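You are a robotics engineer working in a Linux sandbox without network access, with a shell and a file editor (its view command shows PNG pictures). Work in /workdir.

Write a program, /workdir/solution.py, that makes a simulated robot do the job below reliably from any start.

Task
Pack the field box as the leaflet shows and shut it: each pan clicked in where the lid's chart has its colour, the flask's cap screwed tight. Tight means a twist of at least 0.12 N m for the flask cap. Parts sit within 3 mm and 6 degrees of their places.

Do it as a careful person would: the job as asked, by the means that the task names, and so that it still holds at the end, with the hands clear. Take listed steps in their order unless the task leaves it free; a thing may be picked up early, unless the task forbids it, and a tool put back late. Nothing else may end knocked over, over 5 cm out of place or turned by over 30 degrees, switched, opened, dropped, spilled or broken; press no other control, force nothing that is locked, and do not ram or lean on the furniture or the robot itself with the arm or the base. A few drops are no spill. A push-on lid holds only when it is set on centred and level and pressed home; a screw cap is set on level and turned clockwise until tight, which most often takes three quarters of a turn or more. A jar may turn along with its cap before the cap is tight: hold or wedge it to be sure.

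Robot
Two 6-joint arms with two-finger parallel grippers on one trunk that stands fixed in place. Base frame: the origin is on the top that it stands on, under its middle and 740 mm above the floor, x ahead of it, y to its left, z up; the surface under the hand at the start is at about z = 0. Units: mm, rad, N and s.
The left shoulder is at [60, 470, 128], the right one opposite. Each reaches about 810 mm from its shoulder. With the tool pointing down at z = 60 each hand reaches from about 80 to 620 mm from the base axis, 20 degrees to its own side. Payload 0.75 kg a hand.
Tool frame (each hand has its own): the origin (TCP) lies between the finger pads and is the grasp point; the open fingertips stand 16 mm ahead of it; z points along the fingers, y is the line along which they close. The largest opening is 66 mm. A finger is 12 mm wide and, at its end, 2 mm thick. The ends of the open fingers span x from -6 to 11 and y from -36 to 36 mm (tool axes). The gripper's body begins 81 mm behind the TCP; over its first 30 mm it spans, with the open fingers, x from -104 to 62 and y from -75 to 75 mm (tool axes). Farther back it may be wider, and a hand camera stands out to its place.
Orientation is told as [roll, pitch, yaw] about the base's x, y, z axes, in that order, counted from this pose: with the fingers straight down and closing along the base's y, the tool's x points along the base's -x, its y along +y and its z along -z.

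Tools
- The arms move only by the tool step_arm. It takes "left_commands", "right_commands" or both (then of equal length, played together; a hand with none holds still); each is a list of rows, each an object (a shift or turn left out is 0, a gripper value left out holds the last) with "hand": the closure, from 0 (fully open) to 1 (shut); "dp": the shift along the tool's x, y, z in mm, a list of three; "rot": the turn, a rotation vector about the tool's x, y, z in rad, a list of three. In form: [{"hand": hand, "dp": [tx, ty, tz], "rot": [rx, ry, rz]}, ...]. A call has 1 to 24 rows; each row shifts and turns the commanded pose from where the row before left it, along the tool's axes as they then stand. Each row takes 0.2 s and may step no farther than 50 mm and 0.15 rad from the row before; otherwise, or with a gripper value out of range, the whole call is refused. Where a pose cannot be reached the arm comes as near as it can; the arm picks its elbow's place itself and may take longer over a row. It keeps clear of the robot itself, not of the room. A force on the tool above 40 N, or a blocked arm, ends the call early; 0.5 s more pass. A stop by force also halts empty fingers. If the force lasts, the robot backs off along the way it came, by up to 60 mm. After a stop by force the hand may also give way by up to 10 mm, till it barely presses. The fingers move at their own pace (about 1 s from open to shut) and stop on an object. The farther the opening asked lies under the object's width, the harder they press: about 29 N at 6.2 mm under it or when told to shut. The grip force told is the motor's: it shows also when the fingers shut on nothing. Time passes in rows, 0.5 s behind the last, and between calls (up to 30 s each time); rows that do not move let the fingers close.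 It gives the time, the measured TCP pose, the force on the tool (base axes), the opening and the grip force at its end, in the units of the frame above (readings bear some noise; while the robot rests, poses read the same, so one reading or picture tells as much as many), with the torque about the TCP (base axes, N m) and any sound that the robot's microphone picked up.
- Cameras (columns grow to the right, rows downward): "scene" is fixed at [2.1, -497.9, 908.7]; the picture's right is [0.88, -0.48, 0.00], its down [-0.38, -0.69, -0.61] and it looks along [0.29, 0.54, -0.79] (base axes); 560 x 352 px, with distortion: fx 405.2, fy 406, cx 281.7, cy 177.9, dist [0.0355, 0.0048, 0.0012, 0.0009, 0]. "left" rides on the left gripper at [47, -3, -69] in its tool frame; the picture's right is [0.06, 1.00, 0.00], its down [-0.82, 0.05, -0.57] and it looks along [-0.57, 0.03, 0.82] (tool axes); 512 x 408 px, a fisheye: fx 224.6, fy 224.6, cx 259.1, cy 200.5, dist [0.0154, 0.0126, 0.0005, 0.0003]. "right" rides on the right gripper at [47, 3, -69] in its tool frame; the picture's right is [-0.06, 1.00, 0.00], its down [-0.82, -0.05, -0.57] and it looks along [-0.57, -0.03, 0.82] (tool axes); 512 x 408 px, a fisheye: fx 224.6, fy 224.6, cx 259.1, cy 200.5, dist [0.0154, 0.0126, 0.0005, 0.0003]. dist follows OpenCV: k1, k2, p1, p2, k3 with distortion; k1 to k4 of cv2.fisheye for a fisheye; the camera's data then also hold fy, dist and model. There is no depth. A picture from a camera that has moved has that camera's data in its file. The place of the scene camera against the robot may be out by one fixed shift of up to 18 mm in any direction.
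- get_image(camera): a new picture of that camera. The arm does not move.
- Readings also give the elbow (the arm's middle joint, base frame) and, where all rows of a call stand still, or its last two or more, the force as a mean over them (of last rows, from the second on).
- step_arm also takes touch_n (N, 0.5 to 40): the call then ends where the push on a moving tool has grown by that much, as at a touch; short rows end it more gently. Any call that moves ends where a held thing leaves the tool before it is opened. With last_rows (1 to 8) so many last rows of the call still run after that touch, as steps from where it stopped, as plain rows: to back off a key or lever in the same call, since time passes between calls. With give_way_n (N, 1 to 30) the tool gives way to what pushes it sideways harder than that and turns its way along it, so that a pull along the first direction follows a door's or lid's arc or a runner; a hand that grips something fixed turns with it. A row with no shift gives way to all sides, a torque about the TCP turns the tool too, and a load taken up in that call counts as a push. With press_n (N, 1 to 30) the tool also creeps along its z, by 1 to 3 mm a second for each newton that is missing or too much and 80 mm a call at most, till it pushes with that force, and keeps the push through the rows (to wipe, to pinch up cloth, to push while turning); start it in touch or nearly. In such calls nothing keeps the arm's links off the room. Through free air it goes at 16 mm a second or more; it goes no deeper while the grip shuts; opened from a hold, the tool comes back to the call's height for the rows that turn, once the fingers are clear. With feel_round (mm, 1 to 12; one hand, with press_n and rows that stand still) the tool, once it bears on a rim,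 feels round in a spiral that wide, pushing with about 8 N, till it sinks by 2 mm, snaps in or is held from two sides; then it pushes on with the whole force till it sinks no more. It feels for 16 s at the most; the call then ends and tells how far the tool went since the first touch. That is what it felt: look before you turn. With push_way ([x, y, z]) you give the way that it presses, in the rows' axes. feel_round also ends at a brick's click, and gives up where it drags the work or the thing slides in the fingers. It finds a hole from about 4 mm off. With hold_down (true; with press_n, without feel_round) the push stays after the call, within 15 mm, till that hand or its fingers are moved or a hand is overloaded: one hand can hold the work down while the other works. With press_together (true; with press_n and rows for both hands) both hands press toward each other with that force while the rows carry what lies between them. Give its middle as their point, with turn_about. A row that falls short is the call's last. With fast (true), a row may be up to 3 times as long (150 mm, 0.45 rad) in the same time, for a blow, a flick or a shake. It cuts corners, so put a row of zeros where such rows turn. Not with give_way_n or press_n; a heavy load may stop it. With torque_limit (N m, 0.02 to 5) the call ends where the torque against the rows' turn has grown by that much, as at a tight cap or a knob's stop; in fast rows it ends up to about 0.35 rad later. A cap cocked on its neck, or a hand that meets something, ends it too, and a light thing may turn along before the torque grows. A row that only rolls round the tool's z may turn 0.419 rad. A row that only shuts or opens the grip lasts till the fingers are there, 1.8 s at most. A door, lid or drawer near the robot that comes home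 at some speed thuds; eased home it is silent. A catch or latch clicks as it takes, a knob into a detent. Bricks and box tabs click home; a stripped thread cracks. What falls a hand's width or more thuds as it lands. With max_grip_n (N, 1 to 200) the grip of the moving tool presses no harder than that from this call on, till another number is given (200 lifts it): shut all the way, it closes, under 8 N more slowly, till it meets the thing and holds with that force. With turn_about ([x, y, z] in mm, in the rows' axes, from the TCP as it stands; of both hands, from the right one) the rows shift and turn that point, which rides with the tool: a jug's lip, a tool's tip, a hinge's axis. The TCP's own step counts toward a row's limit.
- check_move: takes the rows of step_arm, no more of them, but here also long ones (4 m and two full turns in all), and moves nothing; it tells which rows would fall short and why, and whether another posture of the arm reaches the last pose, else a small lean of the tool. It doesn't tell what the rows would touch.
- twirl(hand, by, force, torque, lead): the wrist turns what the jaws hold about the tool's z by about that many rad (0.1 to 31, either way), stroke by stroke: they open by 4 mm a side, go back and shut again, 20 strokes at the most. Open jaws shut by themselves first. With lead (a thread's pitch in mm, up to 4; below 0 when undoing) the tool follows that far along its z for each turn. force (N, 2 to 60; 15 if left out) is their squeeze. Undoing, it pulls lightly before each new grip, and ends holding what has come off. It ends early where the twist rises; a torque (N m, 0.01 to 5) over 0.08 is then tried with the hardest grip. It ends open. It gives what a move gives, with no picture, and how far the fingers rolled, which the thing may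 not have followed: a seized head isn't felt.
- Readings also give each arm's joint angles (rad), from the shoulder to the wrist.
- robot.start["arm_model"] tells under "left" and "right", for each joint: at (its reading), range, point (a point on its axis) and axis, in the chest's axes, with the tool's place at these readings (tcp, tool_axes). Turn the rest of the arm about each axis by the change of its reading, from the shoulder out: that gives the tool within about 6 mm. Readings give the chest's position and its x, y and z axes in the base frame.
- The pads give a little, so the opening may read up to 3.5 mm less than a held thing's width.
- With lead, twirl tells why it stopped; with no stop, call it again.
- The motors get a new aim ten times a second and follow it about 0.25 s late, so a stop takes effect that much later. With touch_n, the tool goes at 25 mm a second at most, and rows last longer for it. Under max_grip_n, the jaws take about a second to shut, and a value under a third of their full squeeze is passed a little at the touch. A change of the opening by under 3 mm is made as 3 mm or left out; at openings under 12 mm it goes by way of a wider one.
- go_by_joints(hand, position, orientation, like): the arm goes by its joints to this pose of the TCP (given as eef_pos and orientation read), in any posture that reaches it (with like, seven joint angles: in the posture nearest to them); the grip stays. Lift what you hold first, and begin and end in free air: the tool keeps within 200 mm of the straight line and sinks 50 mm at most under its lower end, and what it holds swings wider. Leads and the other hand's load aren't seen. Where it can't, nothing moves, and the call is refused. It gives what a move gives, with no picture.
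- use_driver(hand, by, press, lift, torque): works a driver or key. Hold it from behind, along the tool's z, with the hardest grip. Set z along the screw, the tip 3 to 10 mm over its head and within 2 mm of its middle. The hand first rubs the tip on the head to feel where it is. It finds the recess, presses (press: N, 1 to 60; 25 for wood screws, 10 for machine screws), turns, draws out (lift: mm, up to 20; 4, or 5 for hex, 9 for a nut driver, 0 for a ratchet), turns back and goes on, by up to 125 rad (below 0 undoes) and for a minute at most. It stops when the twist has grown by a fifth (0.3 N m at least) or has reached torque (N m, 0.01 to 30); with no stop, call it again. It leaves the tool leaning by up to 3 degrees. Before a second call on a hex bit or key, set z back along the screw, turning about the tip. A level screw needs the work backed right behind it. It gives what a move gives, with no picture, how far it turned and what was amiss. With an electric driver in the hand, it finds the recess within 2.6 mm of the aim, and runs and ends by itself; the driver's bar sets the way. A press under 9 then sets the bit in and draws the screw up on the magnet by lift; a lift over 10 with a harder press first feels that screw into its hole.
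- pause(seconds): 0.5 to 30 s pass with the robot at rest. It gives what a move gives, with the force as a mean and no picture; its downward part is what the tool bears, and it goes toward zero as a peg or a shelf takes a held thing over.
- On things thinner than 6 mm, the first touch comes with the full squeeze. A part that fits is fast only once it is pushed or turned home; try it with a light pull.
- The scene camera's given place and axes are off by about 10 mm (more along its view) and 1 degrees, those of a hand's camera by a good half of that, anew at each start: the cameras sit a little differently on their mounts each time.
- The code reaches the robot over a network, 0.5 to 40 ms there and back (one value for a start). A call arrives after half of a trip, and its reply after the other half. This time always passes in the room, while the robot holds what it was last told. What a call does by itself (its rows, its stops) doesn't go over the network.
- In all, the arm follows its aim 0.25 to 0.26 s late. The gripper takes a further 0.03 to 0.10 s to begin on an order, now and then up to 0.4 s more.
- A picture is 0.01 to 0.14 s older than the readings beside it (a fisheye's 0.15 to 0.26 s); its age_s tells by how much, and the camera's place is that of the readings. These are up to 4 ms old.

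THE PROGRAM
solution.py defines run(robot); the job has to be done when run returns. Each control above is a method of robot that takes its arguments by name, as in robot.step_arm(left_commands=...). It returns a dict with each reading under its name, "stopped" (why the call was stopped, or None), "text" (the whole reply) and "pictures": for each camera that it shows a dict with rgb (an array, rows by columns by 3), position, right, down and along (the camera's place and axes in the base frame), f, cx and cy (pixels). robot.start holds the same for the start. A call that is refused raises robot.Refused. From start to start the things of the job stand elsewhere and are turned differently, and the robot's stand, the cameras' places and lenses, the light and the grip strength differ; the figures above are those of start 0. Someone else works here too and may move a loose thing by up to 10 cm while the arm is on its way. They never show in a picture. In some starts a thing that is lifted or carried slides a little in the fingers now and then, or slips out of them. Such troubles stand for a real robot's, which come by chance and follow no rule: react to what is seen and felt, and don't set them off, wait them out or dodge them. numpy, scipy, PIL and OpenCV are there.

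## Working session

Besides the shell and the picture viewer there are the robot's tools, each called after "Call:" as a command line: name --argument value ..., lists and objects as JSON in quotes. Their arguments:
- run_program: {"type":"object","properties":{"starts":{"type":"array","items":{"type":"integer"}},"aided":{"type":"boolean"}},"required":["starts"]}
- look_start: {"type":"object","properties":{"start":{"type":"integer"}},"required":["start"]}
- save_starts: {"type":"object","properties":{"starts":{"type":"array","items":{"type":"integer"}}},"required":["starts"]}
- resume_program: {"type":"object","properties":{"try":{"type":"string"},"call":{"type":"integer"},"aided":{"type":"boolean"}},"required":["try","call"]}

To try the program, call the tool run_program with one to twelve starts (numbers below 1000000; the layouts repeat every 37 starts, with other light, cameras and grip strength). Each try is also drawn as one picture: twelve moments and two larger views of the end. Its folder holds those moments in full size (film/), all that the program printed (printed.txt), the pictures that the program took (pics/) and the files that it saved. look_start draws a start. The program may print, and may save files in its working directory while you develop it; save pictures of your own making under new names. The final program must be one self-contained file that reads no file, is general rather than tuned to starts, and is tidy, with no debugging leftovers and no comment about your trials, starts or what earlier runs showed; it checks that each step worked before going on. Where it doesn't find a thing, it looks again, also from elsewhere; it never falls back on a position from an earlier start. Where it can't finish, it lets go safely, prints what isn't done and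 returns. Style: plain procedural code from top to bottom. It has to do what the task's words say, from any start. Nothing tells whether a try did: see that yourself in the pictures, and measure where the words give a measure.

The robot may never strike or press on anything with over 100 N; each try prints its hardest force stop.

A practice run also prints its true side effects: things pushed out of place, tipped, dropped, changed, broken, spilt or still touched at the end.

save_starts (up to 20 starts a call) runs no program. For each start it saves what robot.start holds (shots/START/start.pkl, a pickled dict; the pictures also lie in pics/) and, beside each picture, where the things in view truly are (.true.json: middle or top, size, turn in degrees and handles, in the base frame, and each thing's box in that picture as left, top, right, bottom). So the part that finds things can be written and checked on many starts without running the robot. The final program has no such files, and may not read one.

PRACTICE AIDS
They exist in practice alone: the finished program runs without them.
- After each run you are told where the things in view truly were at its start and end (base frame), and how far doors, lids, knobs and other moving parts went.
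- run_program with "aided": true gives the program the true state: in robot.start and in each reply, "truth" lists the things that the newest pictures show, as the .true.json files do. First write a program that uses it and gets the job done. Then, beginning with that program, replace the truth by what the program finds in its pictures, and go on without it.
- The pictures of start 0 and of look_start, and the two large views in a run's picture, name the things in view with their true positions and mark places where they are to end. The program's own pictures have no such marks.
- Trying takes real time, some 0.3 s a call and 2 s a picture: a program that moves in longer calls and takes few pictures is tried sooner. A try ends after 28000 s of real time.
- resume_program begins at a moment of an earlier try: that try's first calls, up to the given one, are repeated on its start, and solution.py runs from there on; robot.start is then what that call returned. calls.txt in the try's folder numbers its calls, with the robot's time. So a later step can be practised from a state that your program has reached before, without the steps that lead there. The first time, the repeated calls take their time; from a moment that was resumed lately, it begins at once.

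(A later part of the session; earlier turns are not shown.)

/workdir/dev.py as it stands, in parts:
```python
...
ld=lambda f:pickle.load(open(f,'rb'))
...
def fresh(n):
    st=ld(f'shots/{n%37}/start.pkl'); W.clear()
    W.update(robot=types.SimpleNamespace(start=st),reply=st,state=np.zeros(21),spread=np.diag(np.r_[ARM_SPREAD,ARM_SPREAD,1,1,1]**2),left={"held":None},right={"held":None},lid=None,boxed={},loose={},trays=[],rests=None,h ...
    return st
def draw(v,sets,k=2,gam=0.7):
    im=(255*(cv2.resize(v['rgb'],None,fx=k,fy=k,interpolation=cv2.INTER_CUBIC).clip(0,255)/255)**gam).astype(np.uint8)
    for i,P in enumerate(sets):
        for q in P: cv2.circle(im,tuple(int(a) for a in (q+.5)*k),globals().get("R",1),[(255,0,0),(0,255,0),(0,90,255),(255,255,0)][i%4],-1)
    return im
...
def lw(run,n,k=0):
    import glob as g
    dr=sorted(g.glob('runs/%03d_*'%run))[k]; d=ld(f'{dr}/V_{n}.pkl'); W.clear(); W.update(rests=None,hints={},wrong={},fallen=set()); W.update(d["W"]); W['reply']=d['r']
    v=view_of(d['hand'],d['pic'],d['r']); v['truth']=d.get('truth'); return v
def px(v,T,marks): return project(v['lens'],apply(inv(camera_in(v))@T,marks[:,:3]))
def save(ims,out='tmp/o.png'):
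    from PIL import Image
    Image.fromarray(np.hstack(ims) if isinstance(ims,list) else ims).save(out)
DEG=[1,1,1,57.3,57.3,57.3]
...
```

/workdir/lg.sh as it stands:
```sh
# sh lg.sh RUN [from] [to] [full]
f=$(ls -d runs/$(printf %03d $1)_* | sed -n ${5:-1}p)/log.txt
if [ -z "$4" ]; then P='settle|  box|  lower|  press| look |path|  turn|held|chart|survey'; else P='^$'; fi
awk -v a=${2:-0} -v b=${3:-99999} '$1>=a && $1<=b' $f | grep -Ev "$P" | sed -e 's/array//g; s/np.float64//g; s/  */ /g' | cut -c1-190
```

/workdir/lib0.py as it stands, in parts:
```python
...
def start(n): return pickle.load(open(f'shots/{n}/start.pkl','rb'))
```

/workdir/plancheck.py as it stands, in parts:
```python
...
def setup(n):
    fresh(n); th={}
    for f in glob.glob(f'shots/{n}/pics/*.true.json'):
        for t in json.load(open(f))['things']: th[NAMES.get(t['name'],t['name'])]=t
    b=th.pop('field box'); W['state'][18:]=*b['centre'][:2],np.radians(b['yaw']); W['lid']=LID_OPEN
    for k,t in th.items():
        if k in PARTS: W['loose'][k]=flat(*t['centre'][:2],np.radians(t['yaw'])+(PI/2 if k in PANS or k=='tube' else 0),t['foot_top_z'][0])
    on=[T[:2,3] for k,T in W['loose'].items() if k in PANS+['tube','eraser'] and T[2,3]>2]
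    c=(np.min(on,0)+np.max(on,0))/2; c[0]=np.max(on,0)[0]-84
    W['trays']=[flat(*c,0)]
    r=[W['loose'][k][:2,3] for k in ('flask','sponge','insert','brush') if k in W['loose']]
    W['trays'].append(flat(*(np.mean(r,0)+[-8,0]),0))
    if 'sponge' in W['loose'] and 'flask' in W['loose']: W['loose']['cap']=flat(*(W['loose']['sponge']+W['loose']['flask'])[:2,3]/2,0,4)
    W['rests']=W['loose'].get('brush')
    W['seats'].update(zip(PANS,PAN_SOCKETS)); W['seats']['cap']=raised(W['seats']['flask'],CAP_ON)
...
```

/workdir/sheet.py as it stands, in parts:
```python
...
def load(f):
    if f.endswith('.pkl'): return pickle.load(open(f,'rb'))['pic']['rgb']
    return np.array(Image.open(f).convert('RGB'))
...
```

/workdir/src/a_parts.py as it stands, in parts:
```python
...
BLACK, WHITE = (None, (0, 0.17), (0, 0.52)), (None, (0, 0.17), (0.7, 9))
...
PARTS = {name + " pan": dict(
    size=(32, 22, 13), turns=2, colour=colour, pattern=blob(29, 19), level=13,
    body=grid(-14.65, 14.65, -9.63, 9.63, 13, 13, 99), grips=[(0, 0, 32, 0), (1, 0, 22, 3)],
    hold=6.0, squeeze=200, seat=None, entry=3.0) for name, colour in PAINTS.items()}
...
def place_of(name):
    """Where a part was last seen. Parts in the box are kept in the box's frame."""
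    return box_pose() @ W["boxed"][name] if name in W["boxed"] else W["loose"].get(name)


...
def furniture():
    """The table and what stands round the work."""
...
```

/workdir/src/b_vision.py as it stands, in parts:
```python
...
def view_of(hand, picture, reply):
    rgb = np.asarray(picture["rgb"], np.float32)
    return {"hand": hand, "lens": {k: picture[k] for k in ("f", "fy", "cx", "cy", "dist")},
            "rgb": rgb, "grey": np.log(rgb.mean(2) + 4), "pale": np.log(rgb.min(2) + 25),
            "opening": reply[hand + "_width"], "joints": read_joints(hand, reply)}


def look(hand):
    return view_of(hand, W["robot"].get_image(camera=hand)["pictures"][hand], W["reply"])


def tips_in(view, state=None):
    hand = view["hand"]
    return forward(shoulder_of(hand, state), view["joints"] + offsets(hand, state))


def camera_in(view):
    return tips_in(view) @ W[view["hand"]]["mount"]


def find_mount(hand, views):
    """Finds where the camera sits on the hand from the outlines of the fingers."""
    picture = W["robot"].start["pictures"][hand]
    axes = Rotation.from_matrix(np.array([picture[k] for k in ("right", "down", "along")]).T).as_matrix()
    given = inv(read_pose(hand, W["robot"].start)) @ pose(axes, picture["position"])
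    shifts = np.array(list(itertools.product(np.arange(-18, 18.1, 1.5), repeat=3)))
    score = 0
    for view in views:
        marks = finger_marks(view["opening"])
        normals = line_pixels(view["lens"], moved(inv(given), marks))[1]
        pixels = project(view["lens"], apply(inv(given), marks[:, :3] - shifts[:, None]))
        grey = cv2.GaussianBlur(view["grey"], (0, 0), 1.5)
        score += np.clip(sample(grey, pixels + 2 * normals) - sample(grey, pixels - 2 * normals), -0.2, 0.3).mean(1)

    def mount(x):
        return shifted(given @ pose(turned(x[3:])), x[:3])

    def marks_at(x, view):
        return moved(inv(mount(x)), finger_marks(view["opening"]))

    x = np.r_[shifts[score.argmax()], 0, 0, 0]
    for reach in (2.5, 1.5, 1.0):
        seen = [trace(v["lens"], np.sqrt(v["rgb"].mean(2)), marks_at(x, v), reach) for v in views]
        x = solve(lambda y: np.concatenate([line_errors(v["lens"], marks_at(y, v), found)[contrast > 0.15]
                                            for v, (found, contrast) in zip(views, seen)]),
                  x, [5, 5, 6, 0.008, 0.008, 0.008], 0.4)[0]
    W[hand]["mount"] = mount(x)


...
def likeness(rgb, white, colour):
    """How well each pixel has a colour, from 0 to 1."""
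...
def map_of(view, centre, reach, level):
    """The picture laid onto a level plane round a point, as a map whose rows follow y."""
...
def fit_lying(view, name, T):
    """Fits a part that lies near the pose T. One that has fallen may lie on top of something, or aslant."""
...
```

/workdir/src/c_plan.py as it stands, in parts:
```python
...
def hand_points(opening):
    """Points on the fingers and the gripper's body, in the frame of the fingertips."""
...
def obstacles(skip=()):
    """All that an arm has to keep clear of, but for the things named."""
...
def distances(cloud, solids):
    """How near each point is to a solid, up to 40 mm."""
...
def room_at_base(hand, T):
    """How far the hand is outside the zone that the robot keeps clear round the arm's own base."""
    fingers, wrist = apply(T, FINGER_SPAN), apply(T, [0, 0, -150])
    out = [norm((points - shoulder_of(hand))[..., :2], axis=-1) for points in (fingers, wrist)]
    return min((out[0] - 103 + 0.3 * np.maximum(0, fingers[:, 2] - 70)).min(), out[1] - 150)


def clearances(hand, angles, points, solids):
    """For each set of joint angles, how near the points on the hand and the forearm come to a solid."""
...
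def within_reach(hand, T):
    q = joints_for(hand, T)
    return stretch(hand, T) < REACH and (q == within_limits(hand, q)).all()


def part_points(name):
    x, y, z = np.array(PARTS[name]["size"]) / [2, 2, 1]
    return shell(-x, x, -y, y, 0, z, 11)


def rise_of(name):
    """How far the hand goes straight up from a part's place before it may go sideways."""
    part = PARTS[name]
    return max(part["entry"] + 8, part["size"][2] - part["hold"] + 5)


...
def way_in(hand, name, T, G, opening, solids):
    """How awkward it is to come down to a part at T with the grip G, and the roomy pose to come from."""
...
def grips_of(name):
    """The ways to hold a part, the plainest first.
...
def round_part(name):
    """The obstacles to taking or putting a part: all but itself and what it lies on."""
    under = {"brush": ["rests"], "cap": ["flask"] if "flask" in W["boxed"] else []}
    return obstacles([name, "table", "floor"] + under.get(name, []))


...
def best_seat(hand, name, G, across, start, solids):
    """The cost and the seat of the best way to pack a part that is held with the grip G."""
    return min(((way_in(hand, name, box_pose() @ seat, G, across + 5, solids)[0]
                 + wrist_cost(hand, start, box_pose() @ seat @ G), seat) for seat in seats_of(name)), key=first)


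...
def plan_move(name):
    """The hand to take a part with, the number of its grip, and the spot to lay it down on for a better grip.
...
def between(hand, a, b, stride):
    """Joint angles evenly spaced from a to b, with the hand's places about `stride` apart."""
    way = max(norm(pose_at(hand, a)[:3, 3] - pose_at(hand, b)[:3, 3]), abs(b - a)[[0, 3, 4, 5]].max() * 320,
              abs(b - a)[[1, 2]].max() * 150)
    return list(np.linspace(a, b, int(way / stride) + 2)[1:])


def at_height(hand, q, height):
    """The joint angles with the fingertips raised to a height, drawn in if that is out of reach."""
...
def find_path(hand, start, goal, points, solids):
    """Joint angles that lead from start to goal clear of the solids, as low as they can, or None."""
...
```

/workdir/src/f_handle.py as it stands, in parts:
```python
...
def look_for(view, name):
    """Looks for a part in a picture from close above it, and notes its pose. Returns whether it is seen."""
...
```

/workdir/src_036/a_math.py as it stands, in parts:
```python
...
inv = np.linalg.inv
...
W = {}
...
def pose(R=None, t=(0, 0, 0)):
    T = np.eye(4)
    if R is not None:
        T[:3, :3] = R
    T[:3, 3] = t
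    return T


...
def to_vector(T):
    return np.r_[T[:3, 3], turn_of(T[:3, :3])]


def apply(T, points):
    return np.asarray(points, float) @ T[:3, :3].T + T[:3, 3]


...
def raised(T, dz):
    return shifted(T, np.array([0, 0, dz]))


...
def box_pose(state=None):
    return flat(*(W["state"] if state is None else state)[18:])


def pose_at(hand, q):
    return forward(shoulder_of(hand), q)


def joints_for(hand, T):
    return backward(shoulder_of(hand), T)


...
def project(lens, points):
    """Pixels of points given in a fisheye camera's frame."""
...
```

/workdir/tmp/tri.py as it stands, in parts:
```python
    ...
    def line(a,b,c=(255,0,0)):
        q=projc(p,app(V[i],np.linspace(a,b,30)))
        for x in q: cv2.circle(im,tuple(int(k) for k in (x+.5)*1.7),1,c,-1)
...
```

View /workdir/tmp/o.png

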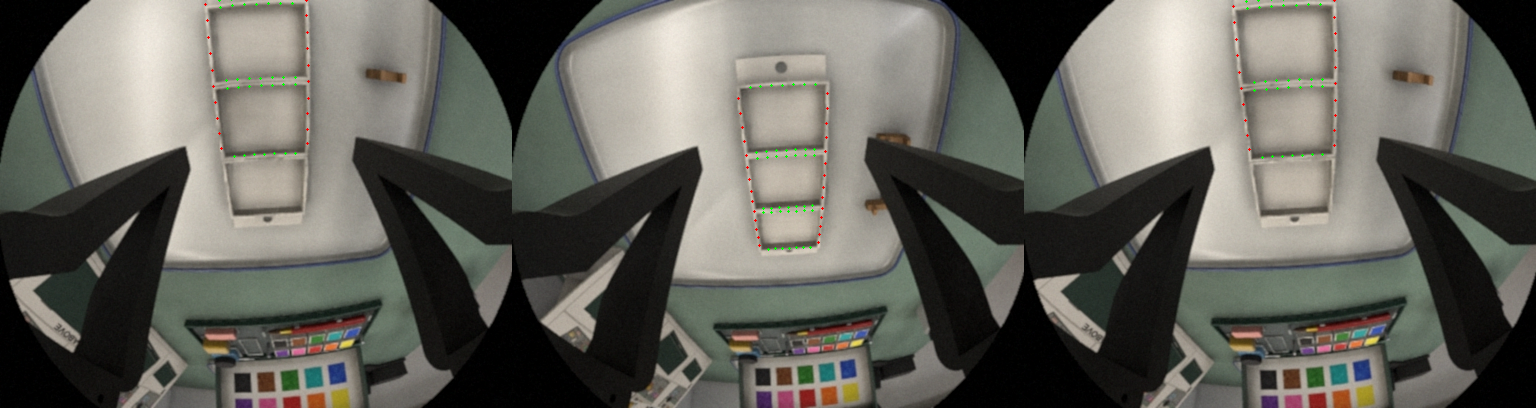

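```bash
cd /workdir && grep -h " after " runs/03[4-8]_*/log.txt | grep -v " pan " | awk '{print $3, $4}' | sort | awk '{a[$1]=a[$1]" "$2} END{for(k in a) print k, a[k]}'; grep -h " after .* pan " runs/03[4-8]_*/log.txt | sed 's/.* pan //' | awk '{print $1}' | sort | head -12 | tr '\n' ' '
cat > tmp/a.py <<'E'
exec(open('dev.py').read())
note=lambda *a:None
v=lw(38,92,0); look_for(v,'tube'); note=print
name='tube'; T=place_of(name); solids=round_part(name); print(to_vector(inv(box_pose())@T)*DEG, to_vector(T)*DEG, W['state'][18:])
out=[]
for i,g in enumerate(grips_of(name)):
    hand='left'
    P=[raised(T@g['start'],s*rise_of(name)) for s in (0.05,0.5,1)]
    if not all(within_reach(hand,p) for p in P): continue
    pts=hand_points(g['span']+9)
    rooms={}
    for nm in set(s[0] for s in solids):
        r=min(distances(apply(p,pts),[s for s in solids if s[0]==nm]).min() for p in P)
        if r<6: rooms[nm]=round(r,1)
    out.append((min(rooms.values(),default=6),i,round(g['cost'],1),g['span'],np.round(g['start'][:3,3],1),np.round(g['start'][:3,2],2),np.round(g['start'][:3,1],2),rooms,way_in(hand,name,T,g['start'],g['span']+9,solids)[0]))
for o in sorted(out,key=lambda o:-o[0])[:25]: print(o)
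t=time.time()
try: print(plan_move('tube'))
except Trouble as e: print(e)
print(time.time()-t)
save(draw(v,[],k=2,gam=0.9))
E
python tmp/a.py | sed -e 's/array//g; s/np.float64//g; s/  */ /g'
```

```text
insert  0.46 0.60 0.78 0.87 0.89 0.91 0.92 0.93 0.93 0.97 0.98 0.99 1.00 1.00
eraser  0.96 0.96 0.97 0.98 0.98 0.98 0.98 0.98 0.98 0.98 0.98 0.98 0.98 1.00
cap  0.74 0.76 0.78 0.88 0.92 0.95 0.98
flask  0.58 0.65 0.65 0.74 0.78 0.80 0.82 0.82 0.82 0.83 0.97 0.97 0.98 1.00 1.00 1.00
sponge  0.54 0.56 0.71 0.73 0.79 0.81 0.87 0.92 0.95 0.95 0.96 1.00
tube  0.58 0.74 0.79 0.85 0.86 0.88 0.91 1.00 1.00 1.00
brush  0.93 0.94 0.95 0.95 0.96 0.96 0.98 0.98 0.98 0.98 0.99 0.99 1.00 1.00
1.00 1.00 1.00 1.00 1.00 1.00 1.00 1.00 1.00 1.00 1.00 1.00 [119.51 152.56 2.6 0. 0. 0.62] [363.14 205.52 2.6 0. 0. 3.79] [252.25 46.59 0.06]
((0.4), 323, (15.0), 11, ([25.7, 0.3, 8.9]), ([-0.34, -0.24, -0.91]), ([-0. , -0.97, 0.26]), {'tray': (0.4), 'leaflet': (0.7), 'lid': (5.6)}, inf)
((-0.8), 153, (9.0), 11, ([25.7, 0.3, 5.9]), ([-0.34, -0.24, -0.91]), ([-0. , -0.97, 0.26]), {'tray': (-0.6), 'leaflet': (-0.8), 'lid': (4.5)}, inf)
((-2.4), 308, (15.0), 45, ([10.9, 2. , 2.8]), ([-0.42, -0.43, -0.8 ]), ([-0.72, 0.7 , 0. ]), {'tray': (-2.4), 'eraser': (2.8), 'leaflet': (-0.9), 'lid': (4.5)}, inf)
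((-3.1), 311, (15.0), 45, ([ 7.1, -2. , 7. ]), ([-0.42, -0.43, -0.8 ]), ([ 0.72, -0.7 , 0. ]), {'tray': (-3.1), 'eraser': (2.6), 'leaflet': (4.3), 'lid': (-3.1)}, inf)
((-3.2), 324, (15.7), 57.0, ([10.5, 2.4, 2.8]), ([-0.33, -0.51, -0.8 ]), ([-0.84, 0.54, 0. ]), {'tray': (-3.2), 'eraser': (4.4), 'leaflet': (1.8), 'lid': (5.5)}, inf)
((-3.3), 299, (14.2), 30, ([ 6.5, -1.3, 7. ]), ([-0.53, -0.29, -0.8 ]), ([ 0.48, -0.88, 0. ]), {'tray': (0.7), 'eraser': (4.5), 'leaflet': (-2.2), 'lid': (-3.3)}, inf)
((-3.3), 327, (15.7), 57.0, ([ 7.5, -2.4, 7. ]), ([-0.33, -0.51, -0.8 ]), ([ 0.84, -0.54, 0. ]), {'tray': (-3.3), 'eraser': (4.5), 'leaflet': (5.9), 'lid': (-2.8)}, inf)
((-3.5), 260, (12.7), 45, ([11.1, 2.2, 2.8]), ([-0.35, -0.36, -0.87]), ([-0.72, 0.7 , 0. ]), {'tray': (-1.6), 'eraser': (4.9), 'lid': (-3.5)}, inf)
((-3.5), 275, (13.0), 11, ([25.5, 0. , 6.4]), ([-0. , -0.26, -0.97]), ([-0. , -0.97, 0.26]), {'tray': (1.9), 'lid': (-3.5)}, inf)
((-3.5), 291, (13.5), 11, ([25.6, 0.2, 7.7]), ([-0.17, -0.25, -0.95]), ([-0. , -0.97, 0.26]), {'tray': (1.6), 'lid': (-3.5)}, inf)
((-3.7), 243, (11.9), 30, ([ 6.3, -1.5, 6.2]), ([-0.44, -0.24, -0.87]), ([ 0.48, -0.88, 0. ]), {'tray': (1.7), 'lid': (-3.7)}, inf)
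((-3.8), 77, (6.0), 16, ([8.7, 0.3, 6.6]), ([-0.34, -0.24, -0.91]), ([-0. , -0.97, 0.26]), {'lid': (-3.8)}, inf)
((-3.8), 191, (10.0), 16, ([8.5, 0. , 7.1]), ([-0. , -0.26, -0.97]), ([-0. , -0.97, 0.26]), {'lid': (-3.8)}, inf)
((-4.0), 259, (12.0), 16, ([8.7, 0.3, 9.6]), ([-0.34, -0.24, -0.91]), ([-0. , -0.97, 0.26]), {'lid': (-4.0)}, inf)
((-4.0), 276, (13.4), 57.0, ([10.6, 2.6, 2.8]), ([-0.27, -0.42, -0.87]), ([-0.84, 0.54, 0. ]), {'tray': (-3.2), 'lid': (-4.0)}, inf)
((-4.1), 109, (7.5), 11, ([25.6, 0.2, 4.7]), ([-0.17, -0.25, -0.95]), ([-0. , -0.97, 0.26]), {'tray': (0.4), 'lid': (-4.1)}, inf)
((-4.1), 255, (12.0), 16, ([ 8.7, -0.3, 7.3]), ([ 0.34, -0.24, -0.91]), ([-0. , -0.97, 0.26]), {'lid': (-4.1)}, inf)
((-4.2), 74, (6.0), 16, ([15.3, 0.3, 6.6]), ([ 0.34, -0.24, -0.91]), ([ 0. , 0.97, -0.26]), {'lid': (-4.2)}, inf)
((-4.2), 87, (6.7), 18, ([-2.8, 0. , 7. ]), ([-0.6, 0. , -0.8]), ([-0., -1., 0.]), {'leaflet': (-2.8), 'lid': (-4.2)}, inf)
((-4.2), 287, (13.5), 11, ([25.6, -0.2, 6.5]), ([ 0.17, -0.25, -0.95]), ([-0. , -0.97, 0.26]), {'tray': (2.9), 'lid': (-4.2)}, inf)
((-4.3), 49, (4.5), 16, ([ 8.6, -0.2, 4.2]), ([ 0.17, -0.25, -0.95]), ([-0. , -0.97, 0.26]), {'lid': (-4.3)}, inf)
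((-4.3), 53, (4.5), 16, ([8.6, 0.2, 5.3]), ([-0.17, -0.25, -0.95]), ([-0. , -0.97, 0.26]), {'lid': (-4.3)}, inf)
((-4.3), 58, (5.0), 18, ([3.3, 0.3, 6.8]), ([ 0.34, -0.24, -0.91]), ([ 0. , 0.97, -0.26]), {'lid': (-4.3)}, inf)
((-4.3), 93, (7.0), 11, ([25.5, 0. , 3.4]), ([-0. , -0.26, -0.97]), ([-0. , -0.97, 0.26]), {'tray': (1.0), 'lid': (-4.3)}, inf)
((-4.3), 105, (7.5), 11, ([25.6, -0.2, 3.5]), ([ 0.17, -0.25, -0.95]), ([-0. , -0.97, 0.26]), {'tray': (1.7), 'lid': (-4.3)}, inf)
plan tube inf inf () None inf
no arm can take the tube to its place
4.66490912437439
```

View /workdir/tmp/o.png

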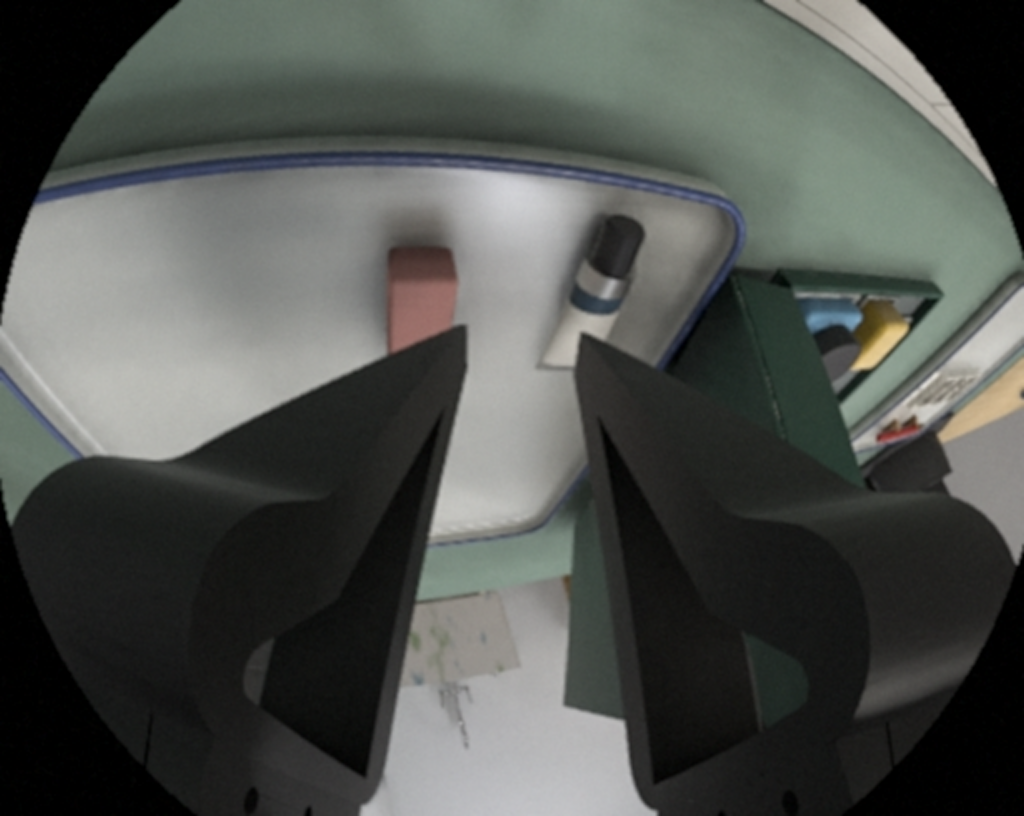

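```bash
cd /workdir && sh lg.sh 38 166 232 full 1 | grep -v settle | cut -c1-170; echo; sh lg.sh 38 892 925 full 1 | cut -c1-170; echo; sh lg.sh 38 0 9999 "" 2 | grep -E "=====|TROUBLE|plan" | cut -c1-150 | sed -n 20,60p;  sh lg.sh 38 0 9999 "" 3 | grep -E "=====|TROUBLE|plan|search|strokes" | cut -c1-150 | sed -n 18,60p
```

```text
 166.2 look 24 left [180.28 52.12 54.72]
 166.2 box 287 302 [ 0.3 -0.82 0.45 0.81 -0.01 -0.73] None
 166.2 after tangerine pan 1.00 [-0.03 0.04 0.06 0.07 -0.02 0.25] ([180.0, 77.0, 12.0], -178.0, 0, [5.0, 18.0], ([-73.66, 39.59, 12. ]))
 166.2 ===== vermilion pan
 166.2 plan vermilion pan 1.22 1.22 ('left', 1) [-0. -3.5 6. 2.22 2.22 0. ] None
 169.0 path 24 -2.98 [20. 13.73]
 181.0 look 25 left [ 44.17 264.83 39.38]
 181.0 seen vermilion pan 0.87 (([-0.2 , -1.57, 0.01]), (0.0)) ([101.0, 260.0, 7.0], -148.0, 0, [0.0, 13.0], ([-146.23, 225.24, 7. ]))
 184.5 closed 31.00 27.40
 186.7 path 71 -15.71 [11.69 20. ]
 186.7 TROUBLE vermilion pan there is no free way for the left arm
 186.7 path 71 -16.93 [11.69 20. ]
 186.7 path 71 -12.91 [11.69 20. ]
 186.7 path 52 -10.83 [11.69 20. ]
 186.7 path 52 -10.83 [11.69 20. ]
 222.7 look 26 left [242.26 -60.62 45.19]
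 222.7 held 1.00 [-0.03 0.82 -0.17 -0.01 -0.13 0.11]
 225.0 lower [-0.56 -1.9 3.03 -0.23 -0.1 0.11] [ 1.97 -6.79 5.29]
 226.2 lower [-0.44 -0.84 3.1 0.17 -0.08 0.01] [-3.64 8.19 3.33]
 227.3 lower [ 0.73 -3.27 3.22 0.19 -0.2 -0.13] [-3.34 9.9 6.1 ]
 231.7 plan vermilion pan 0.60 0.60 ('left', 0) [ 0. 3.5 6. 2.22 -2.22 -0. ] None

 892.4 ===== brush
 892.4 plan brush 0.21 0.21 ('right', 0) [3.5 0. 1.5 0. 3.14 0. ] None
 892.4 path 0 4.99 [18.36 20. ]
 900.9 path 0 20.00 [20. 20.]
 905.8 look 93 right [ 187.59 -268.64 57.08]
 905.8 seen brush 0.87 (([ 1.16, -1.26, -0.87]), (0.0)) ([189.0, -267.0, 18.0], -92.0, 5, [12.0, 23.0], ([ -81.14, -306.17, 18. ]))
 905.8 settle [-0.15 -2.42 29.64 -1.77 0.55 0.41] [ 5.04 -11.73 -0.5 ] [ 2.22 18.34 4.8 ]
 907.6 settle [-0.43 -1. -0.51 -0.42 -0.02 -0.45] [ 3.86 -12.59 -0.5 ] [ 2.96 17.81 4.8 ]
 907.6 settle [-0.43 -1. 13.99 -0.42 -0.02 -0.45] [ 3.86 -12.59 -0.5 ] [ 2.96 17.81 4.8 ]
 908.5 settle [ 1.36 1.83 1.41 -0.24 -0.11 -0.47] [ 2.82 -14.48 4.14] [ 3.61 16.63 7.7 ]
 909.5 settle [ 2.02 1.68 4.53 0.99 -0.69 -0.08] [ 3.8 -6.87 3.97] [ 2.99 11.87 7.6 ]
 909.5 TROUBLE brush the fingers did not get round the brush
 912.8 plan brush 0.21 0.21 ('right', 1) [-3.5 0. 1.5 3.14 -0. 0. ] None
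 914.3 path 0 21.18 [20. 20.]
 921.0 look 94 right [ 185.47 -261.82 57.88]
 921.0 seen brush 0.89 (([ 0.56, -2.03, -0.46]), (0.0)) ([189.0, -267.0, 18.0], -92.0, 5, [12.0, 23.0], ([ -81.14, -306.17, 18. ]))
 921.0 settle [-3.03 -0.57 30.89 -0.6 0.29 0.27] [ 0.57 -10.3 -5.52] [ 2.99 10.94 7.51]
 922.9 settle [ 0.78 0.76 -0.07 0.23 -0.09 0.22] [ 1.24 -10.56 -5.36] [ 2.57 10.78 7.61]
 922.9 settle [ 0.78 0.76 14.43 0.23 -0.09 0.22] [ 1.24 -10.56 -5.36] [ 2.57 10.78 7.61]
 923.8 settle [ 0.75 0.53 -0.26 0.21 -0.13 -0.1 ] [ 1.24 -10.75 -5.63] [ 2.57 10.66 7.44]
 924.7 closed 9.60 27.70

 462.7 ===== black pan
 462.7 plan black pan 0.22 0.22 ('left', 0) [ 0. 3.5 6. 2.22 -2.22 -0. ] None
 500.2 ===== flask
 500.2 plan flask 10.66 inf ('right', 0) [ 0. 3.5 7.5 2.22 -2.22 -0. ] [180. -30. 0.]
 544.9 plan flask 3.70 3.70 ('left', 1) [-0. -3.5 7.5 2.22 2.22 0. ] None
 580.0 plan flask 3.87 3.87 ('left', 21) [-0. -3.5 10.5 2.22 2.22 0. ] None
 606.6 ===== cap
 606.6 plan cap 8.06 8.06 ('right', 166) [ 2.42 1.4 8.01 -0.65 2.42 0.22] None
 800.5 ===== sponge
 800.5 plan sponge 6.12 6.12 ('right', 33) [-0. -3.03 9.25 -1.93 -1.93 -0.52] None
 842.5 ===== tube
 842.5 plan tube 4.63 4.63 ('left', 37) [ 8.5 0. 4.05 2.88 -0. -0. ] None
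 884.1 ===== brush
 884.1 plan brush 0.21 0.21 ('right', 0) [3.5 0. 1.5 0. 3.14 0. ] None
 922.3 ===== eraser
 922.3 plan eraser 0.11 0.11 ('left', 0) [ 0. 3.5 7. 2.22 -2.22 -0. ] None
 956.8 ===== insert
 956.8 plan insert 4.24 4.24 ('right', 10) [25.45 0. 3.09 -0. -2.97 -0. ] None
1007.0 ===== lid
 384.4 plan earth brown pan 0.13 0.13 ('left', 1) [-0. -3.5 6. 2.22 2.22 0. ] None
 419.6 ===== black pan
 419.6 plan black pan 0.41 0.41 ('left', 1) [-0. -3.5 6. 2.22 2.22 0. ] None
 431.3 plan black pan 0.41 0.41 ('left', 1) [-0. -3.5 6. 2.22 2.22 0. ] None
 434.1 TROUBLE black pan the black pan is not where it was
 447.2 search black pan 0.92 [120.93 282.98 -0.21 0. 0. 166.67] None
 447.2 plan black pan 0.41 0.41 ('left', 0) [ 0. 3.5 6. 2.22 -2.22 -0. ] None
 488.3 ===== flask
 488.3 plan flask 7.71 7.71 ('right', 37) [-3.03 0. 7.75 3.03 -0. 0.81] None
 540.6 ===== cap
 540.6 plan cap 0.66 0.66 ('right', 20) [ 2.99 -1.72 3.59 -0.77 -2.87 -0.07] None
 600.9 strokes ((8.691218153301602), 'left', (0.3490658503988659)) [370. 360. 350. 340. 330. 320. 310. 300. 290.]
 765.2 ===== sponge
 765.2 plan sponge 1.43 1.43 ('right', 9) [-3.45 0. 9.09 3.13 -0. 0.27] None
 811.1 ===== tube
 811.1 plan tube 2.79 2.79 ('left', 1) [-3.5 0. 2.5 3.14 -0. 0. ] None
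 861.4 ===== brush
 861.4 plan brush 7.43 7.43 ('left', 32) [3.03 0. 5.25 0. 2.62 0. ] None
 911.4 ===== eraser
 911.4 plan eraser 0.10 0.10 ('left', 1) [-0. -3.5 7. 2.22 2.22 0. ] None
 954.8 ===== insert
 954.8 plan insert 0.81 0.81 ('right', 0) [3.5 0. 3. 0. 3.14 0. ] None
 992.5 ===== lid
```

```bash
cd /workdir && sh lg.sh 38 544 582 full 2 | grep -v settle | cut -c1-170; echo; sh lg.sh 38 419 460 full 3 | grep -v settle | cut -c1-170; cat > tmp/a.py <<'E'
exec(open('dev.py').read())
v=lw(38,25,0); look_for(v,'vermilion pan')
name='vermilion pan'; hand='left'; g=grips_of(name)[1]; T=place_of(name)
gate=way_in(hand,name,T,g['start'],41,round_part(name))[1]; print(to_vector(gate))
del W['loose'][name]; W[hand]['held']=(name,inv(g['G'])); W[hand]['across']=32
pts=np.vstack([hand_points(31),apply(inv(g['G']),part_points(name))])
q0=joints_for(hand,gate)
cost,seat=best_seat(hand,name,g['G'],32,gate,round_part(name)); goal=way_in(hand,name,box_pose()@seat,g['G'],37,round_part(name))[1]
q1=joints_for(hand,goal); print(q0,q1)
solids=obstacles()
def rep(stops):
  for q in [q for a,b in zip(stops,stops[1:]) for q in between(hand,a,b,40)]:
    P=pose_at(hand,q); r={nm:round(clearances(hand,[q],pts,[s for s in solids if s[0]==nm])[0]) for nm in ('lid','pole','base','leaflet','wall')}
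    print(P[:3,3],round(room_at_base(hand,P)),{k:x for k,x in r.items() if x<20 and x<room_at_base(hand,P)-1})
for h in (165,):
    a,b=at_height(hand,q0,h),at_height(hand,q1,h); print(a,b); rep([q0,a,b,q1])
t=time.time(); find_path(hand,q0,q1,pts,solids); print(time.time()-t)
E
python tmp/a.py | sed -e 's/array//g; s/np.float64//g; s/  */ /g'
```

```text
 544.9 plan flask 3.70 3.70 ('left', 1) [-0. -3.5 7.5 2.22 2.22 0. ] None
 544.9 path 0 20.00 [20. 20.]
 552.3 path 0 6.41 [20. 20.]
 557.1 look 70 left [174.37 -32.46 56.1 ]
 557.1 seen flask 0.93 (([ 1.35, -0.24, -0.75]), (0.0)) ([176.0, -31.0, 14.0], -89.0, 0, [0.0, 27.0], ([-130.52, -115.06, 14. ]))
 563.9 closed 40.90 31.00
 565.8 TROUBLE flask the flask cannot be put in as it is held
 565.8 path 0 21.50 [20. 20.]
 565.8 path 0 21.50 [20. 20.]
 567.1 look 71 left [180.43 -33.93 68.26]
 567.1 held 0.89 [ 0.06 -0.34 0.25 0.46 -0.21 -0.02]
 569.8 lower [-0.45 0.84 2.04 0.62 0.22 -0.08] [-0.91 3.02 0.93]
 570.9 lower [ 1.05 -0.56 1.37 0.39 -0.07 -0.04] [-1.35 4.9 3.29]
 572.1 lower [ 1.07 -0.69 1.47 0.27 0.21 -0.03] [-0.65 4.07 5.83]
 573.2 lower [ 1. -0.68 1.55 0.27 0.43 -0.02] [-0.43 4.33 5.52]
 574.4 lower [ 1.03 -0.68 1.47 0.33 -0.01 -0.04] [-0.78 3.07 6.02]
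 575.5 lower [ 0.99 -0.77 1.47 0.33 0.1 0.03] [ 0.23 1.44 10.75]
 580.0 plan flask 3.87 3.87 ('left', 21) [-0. -3.5 10.5 2.22 2.22 0. ] None

 419.6 look 57 left [240.7 76.53 58.06]
 419.6 box 197 206 [-0.46 -1.05 0.18 0.95 -0.33 -0.51] None
 419.6 after earth brown pan 1.00 [-0.07 0.12 0.2 0.14 0.12 -0.15] ([247.0, 79.0, 12.0], 171.0, 0, [5.0, 18.0], ([-18.66, -10.04, 12. ]))
 419.6 ===== black pan
 419.6 plan black pan 0.41 0.41 ('left', 1) [-0. -3.5 6. 2.22 2.22 0. ] None
 421.3 path 24 1.50 [20. 18.85]
 431.3 look 58 left [ 98.38 258.91 50.9 ]
 431.3 seen black pan 0.95 (([ 3.16, 0.72, -0.98]), (0.0)) None
 431.3 plan black pan 0.41 0.41 ('left', 1) [-0. -3.5 6. 2.22 2.22 0. ] None
 432.6 path 0 1.63 [11.92 18.25]
 434.1 look 59 left [150.3 279.74 44.52]
 434.1 seen black pan 0.36 (([27.89, 5.19, 3.36]), (0.0)) None
 434.1 seen black pan 0.31 (([28.1 , 3.49, 1.83]), (0.0)) None
 434.1 TROUBLE black pan the black pan is not where it was
 436.1 path 77 1.50 [20. 17.97]
 447.2 look 60 left [161.69 224.83 212.64]
 447.2 search black pan 0.92 [120.93 282.98 -0.21 0. 0. 166.67] None
 447.2 plan black pan 0.41 0.41 ('left', 0) [ 0. 3.5 6. 2.22 -2.22 -0. ] None
 448.7 path 0 -1.99 [18.06 18.62]
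 456.4 look 61 left [100.17 261.38 46.75]
 456.4 seen black pan 0.96 (([ 1.46, 0.16, -0.65]), (0.0)) None
 459.7 closed 30.90 33.00
seen vermilion pan 0.8669199287891387 (([-0.2 , -1.57, 0.01]), (0.0)) None
[ 44.7 263.5 37.99 0.86 -3.02 -0. ]
[-1.64 -0.31 2.51 0. 0.94 -2.19] [-1.23 0.38 1.58 0. 1.18 -1.27]
[-1.64 -0.5 2.2 -0. 1.44 -2.19] [-1.23 0.3 1.33 0. 1.52 -1.27]
[ 44.34 258.18 61.69] 52 {'lid': 17, 'wall': 4}
[ 44.16 255.41 86.51] 62 {'wall': -7}
[ 44.15 255.31 112.2 ] 65 {'wall': -18}
[ 44.33 257.98 138.46] 63 {'wall': -29}
[ 44.7 263.5 165. ] 57 {'wall': -40}
[ 54.8 233.31 175.37] 87 {'wall': -11}
[ 67.97 203.13 182.79] 117 {'wall': 19}
[ 84.23 173.47 187.22] 148 {}
[103.53 144.87 188.64] 178 {}
[125.75 117.87 187.07] 209 {}
[150.68 92.96 182.56] 238 {}
[178.05 70.62 175.17] 267 {}
[207.52 51.28 165. ] 295 {}
[208.81 47.64 127.1 ] 299 {}
[208.8 47.67 89.63] 297 {}
[207.52 51.28 53. ] 282 {}
path 52 -15.715365532068052 [15.44 20. ]
5.764600515365601
```

```bash
cd /workdir && cat > tmp/a.py <<'E'
exec(open('dev.py').read())
note=lambda *a:None
ims=[]
for run,k in ((38,0),(38,1),(38,2),(36,1)):
    lw(run,20,k); keep=dict(W); 
    row=[]
    st=ld('shots/%s/start.pkl'%sorted(glob.glob('runs/%03d_*'%run))[k].split('start')[1]); 
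    for n in (-1,1):
        if n<0: v=view_of('left',st['pictures']['left'],st)
        else: v=lw(run,n,k)
        W.update(keep)
        x,y=np.arange(-150,700,2.5),np.arange(0,900,2.5)
        P=np.stack(np.broadcast_arrays(x[::-1,None],y[None,::-1],0.),-1)
        pix=project(v['lens'],apply(inv(camera_in(v)),P)).astype(np.float32)
        im=cv2.remap(v['rgb'],pix,None,cv2.INTER_LINEAR).clip(0,255).astype(np.uint8).copy()
        f=lambda X,Y:(int((900-Y)/2.5),int((700-X)/2.5))
        w=[s for s in furniture() if s[0]=='wall'][0]; wy=w[1][1,3]-w[2][1]
        cv2.line(im,f(-150,wy),f(700,wy),(255,0,0),1); cv2.circle(im,f(60,470),40,(0,255,0),1)
        cv2.putText(im,'%d'%wy,(5,15),0,0.5,(255,255,0)); row.append(im)
    ims.append(np.vstack(row))
save(ims)
E
python tmp/a.py
```

```text
(no output)
```

View /workdir/tmp/o.png

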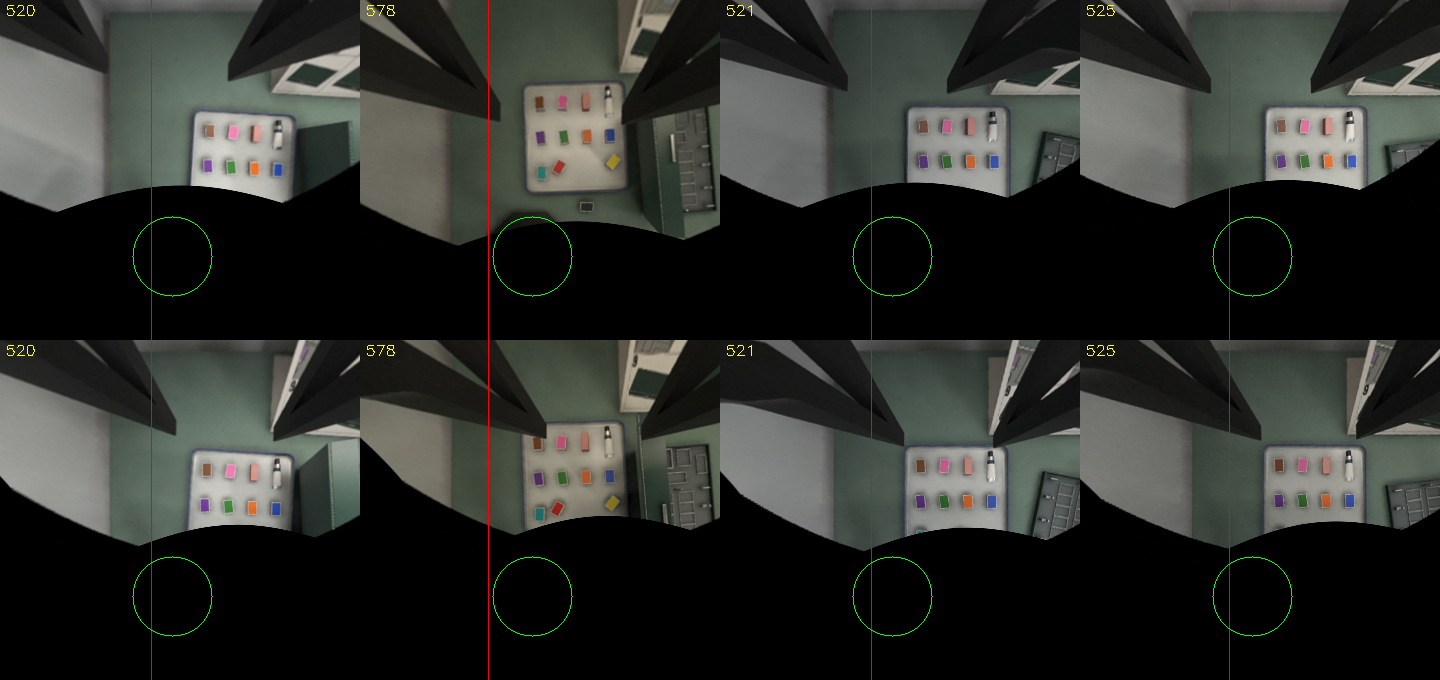

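```bash
cd /workdir && cat > tmp/a.py <<'E'
exec(open('dev.py').read())
import json
note=lambda *a:None
ims=[]
for n in range(37):
    st=fresh(n); p=st['pictures']['left']; v=view_of('left',p,st)
    cam=pose(np.array([p[k] for k in ('right','down','along')]).T,p['position'])
    x,y=np.arange(200,850,4),np.arange(100,900,4)
    P=np.stack(np.broadcast_arrays(x[::-1,None],y[None,::-1],0.),-1)
    pix=project(v['lens'],apply(inv(cam),P)).astype(np.float32)
    im=cv2.remap(v['rgb'],pix,None,cv2.INTER_LINEAR).clip(0,255).astype(np.uint8).copy()
    th=[t for f in glob.glob(f'shots/{n}/pics/*.true.json') for t in json.load(open(f))['things']]
    e=[t for t in th if 'earth' in t['name']][0]['centre']
    f=lambda X,Y:(int((900-Y)/4),int((850-X)/4))
    cv2.line(im,f(200,e[1]+50+180),f(850,e[1]+50+180),(255,0,0),1); cv2.line(im,f(200,600),f(850,600),(0,0,255),1)
    cv2.putText(im,'%d %d'%(n,e[1]),(5,15),0,0.5,(255,255,0)); ims.append(im)
ims+=[ims[0]*0]*3
save(np.vstack([np.hstack(ims[i:i+8]) for i in range(0,40,8)]))
E
python tmp/a.py
```

```text
(no output)
```

View /workdir/tmp/o.png

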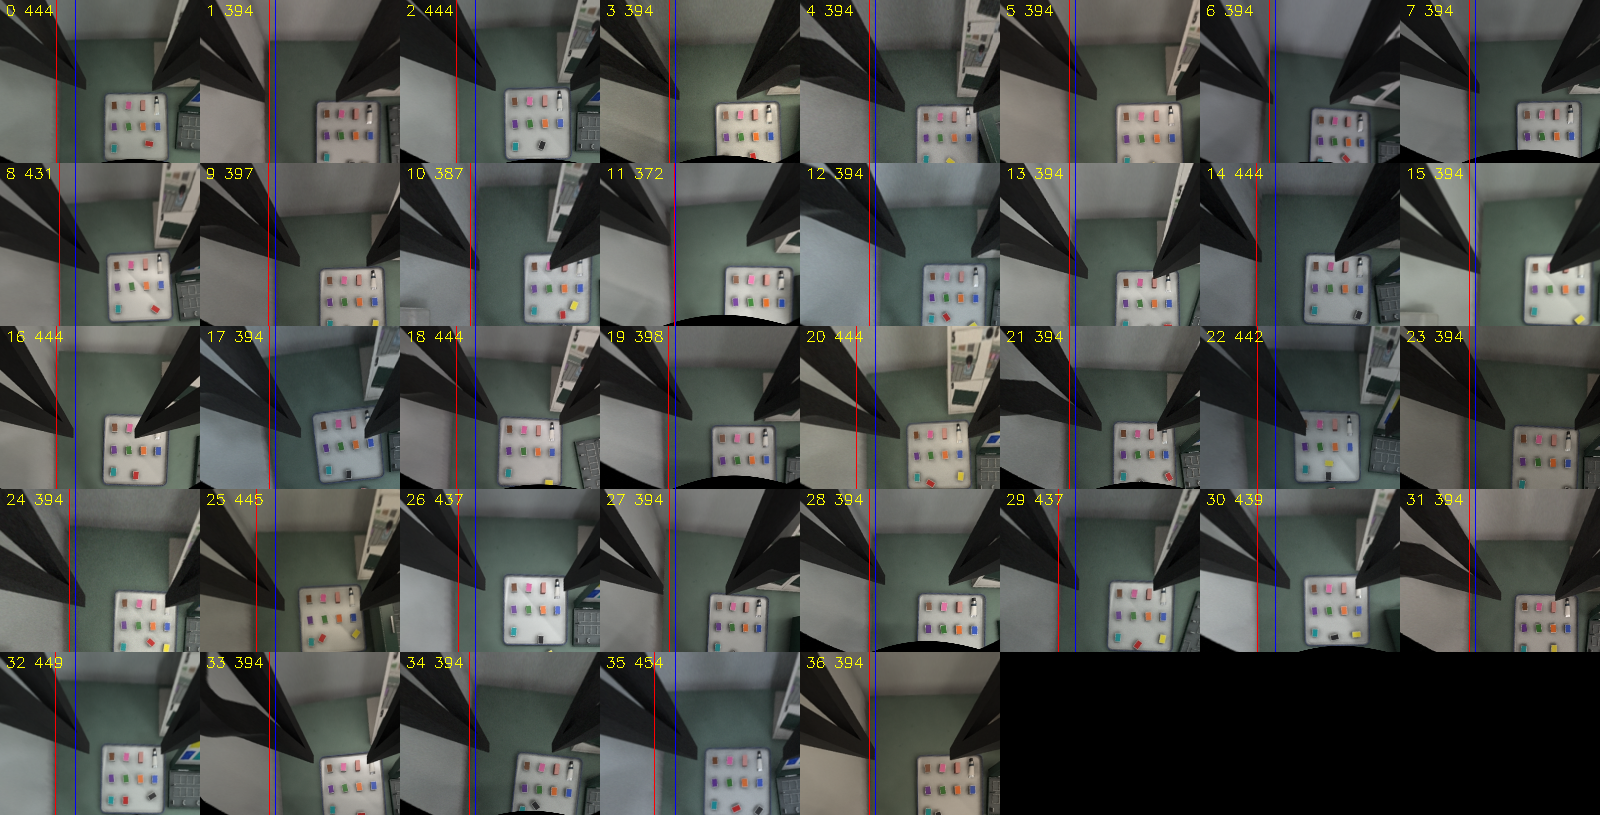

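```bash
cd /workdir && cat > tmp/a.py <<'E'
exec(open('dev.py').read())
ims=[]
for n in (58,59):
    v=lw(38,n,2); T=place_of('black pan'); print(to_vector(T)*DEG,to_vector(tips_in(v))*DEG)
    ims.append(draw(v,[px(v,T,PARTS['black pan']['body'])],k=1,gam=0.8))
    plan=map_of(v,T[:3,3],35+16,T[2,3]+13)
    L=likeness(plan['rgb'],plan['white'],BLACK)
    m=np.vstack([plan['rgb'].clip(0,255),np.dstack([L*255,plan['seen']*100,L*0])]).astype(np.uint8)
    ims.append(cv2.resize(m,(204,408),interpolation=cv2.INTER_NEAREST))
    print(fit_lying(v,'black pan',T)[1], plan['white'].mean(), plan['rgb'][36:46,36:46].mean((0,1)))
save(ims)
E
python tmp/a.py
```

```text
[119.45 282.48  -0.21   0.     0.   -12.83] [ 98.38 258.91  50.9  140.49 111.15  -0.5 ]
1.0 146.31458 [54.39 53.67 55.82]
[122.61 283.2   -1.2    0.     0.   -12.24] [ 150.3   279.74   44.52 -139.19 -113.16    0.06]
1.0 143.54227 [44.05 44.66 47.51]
```

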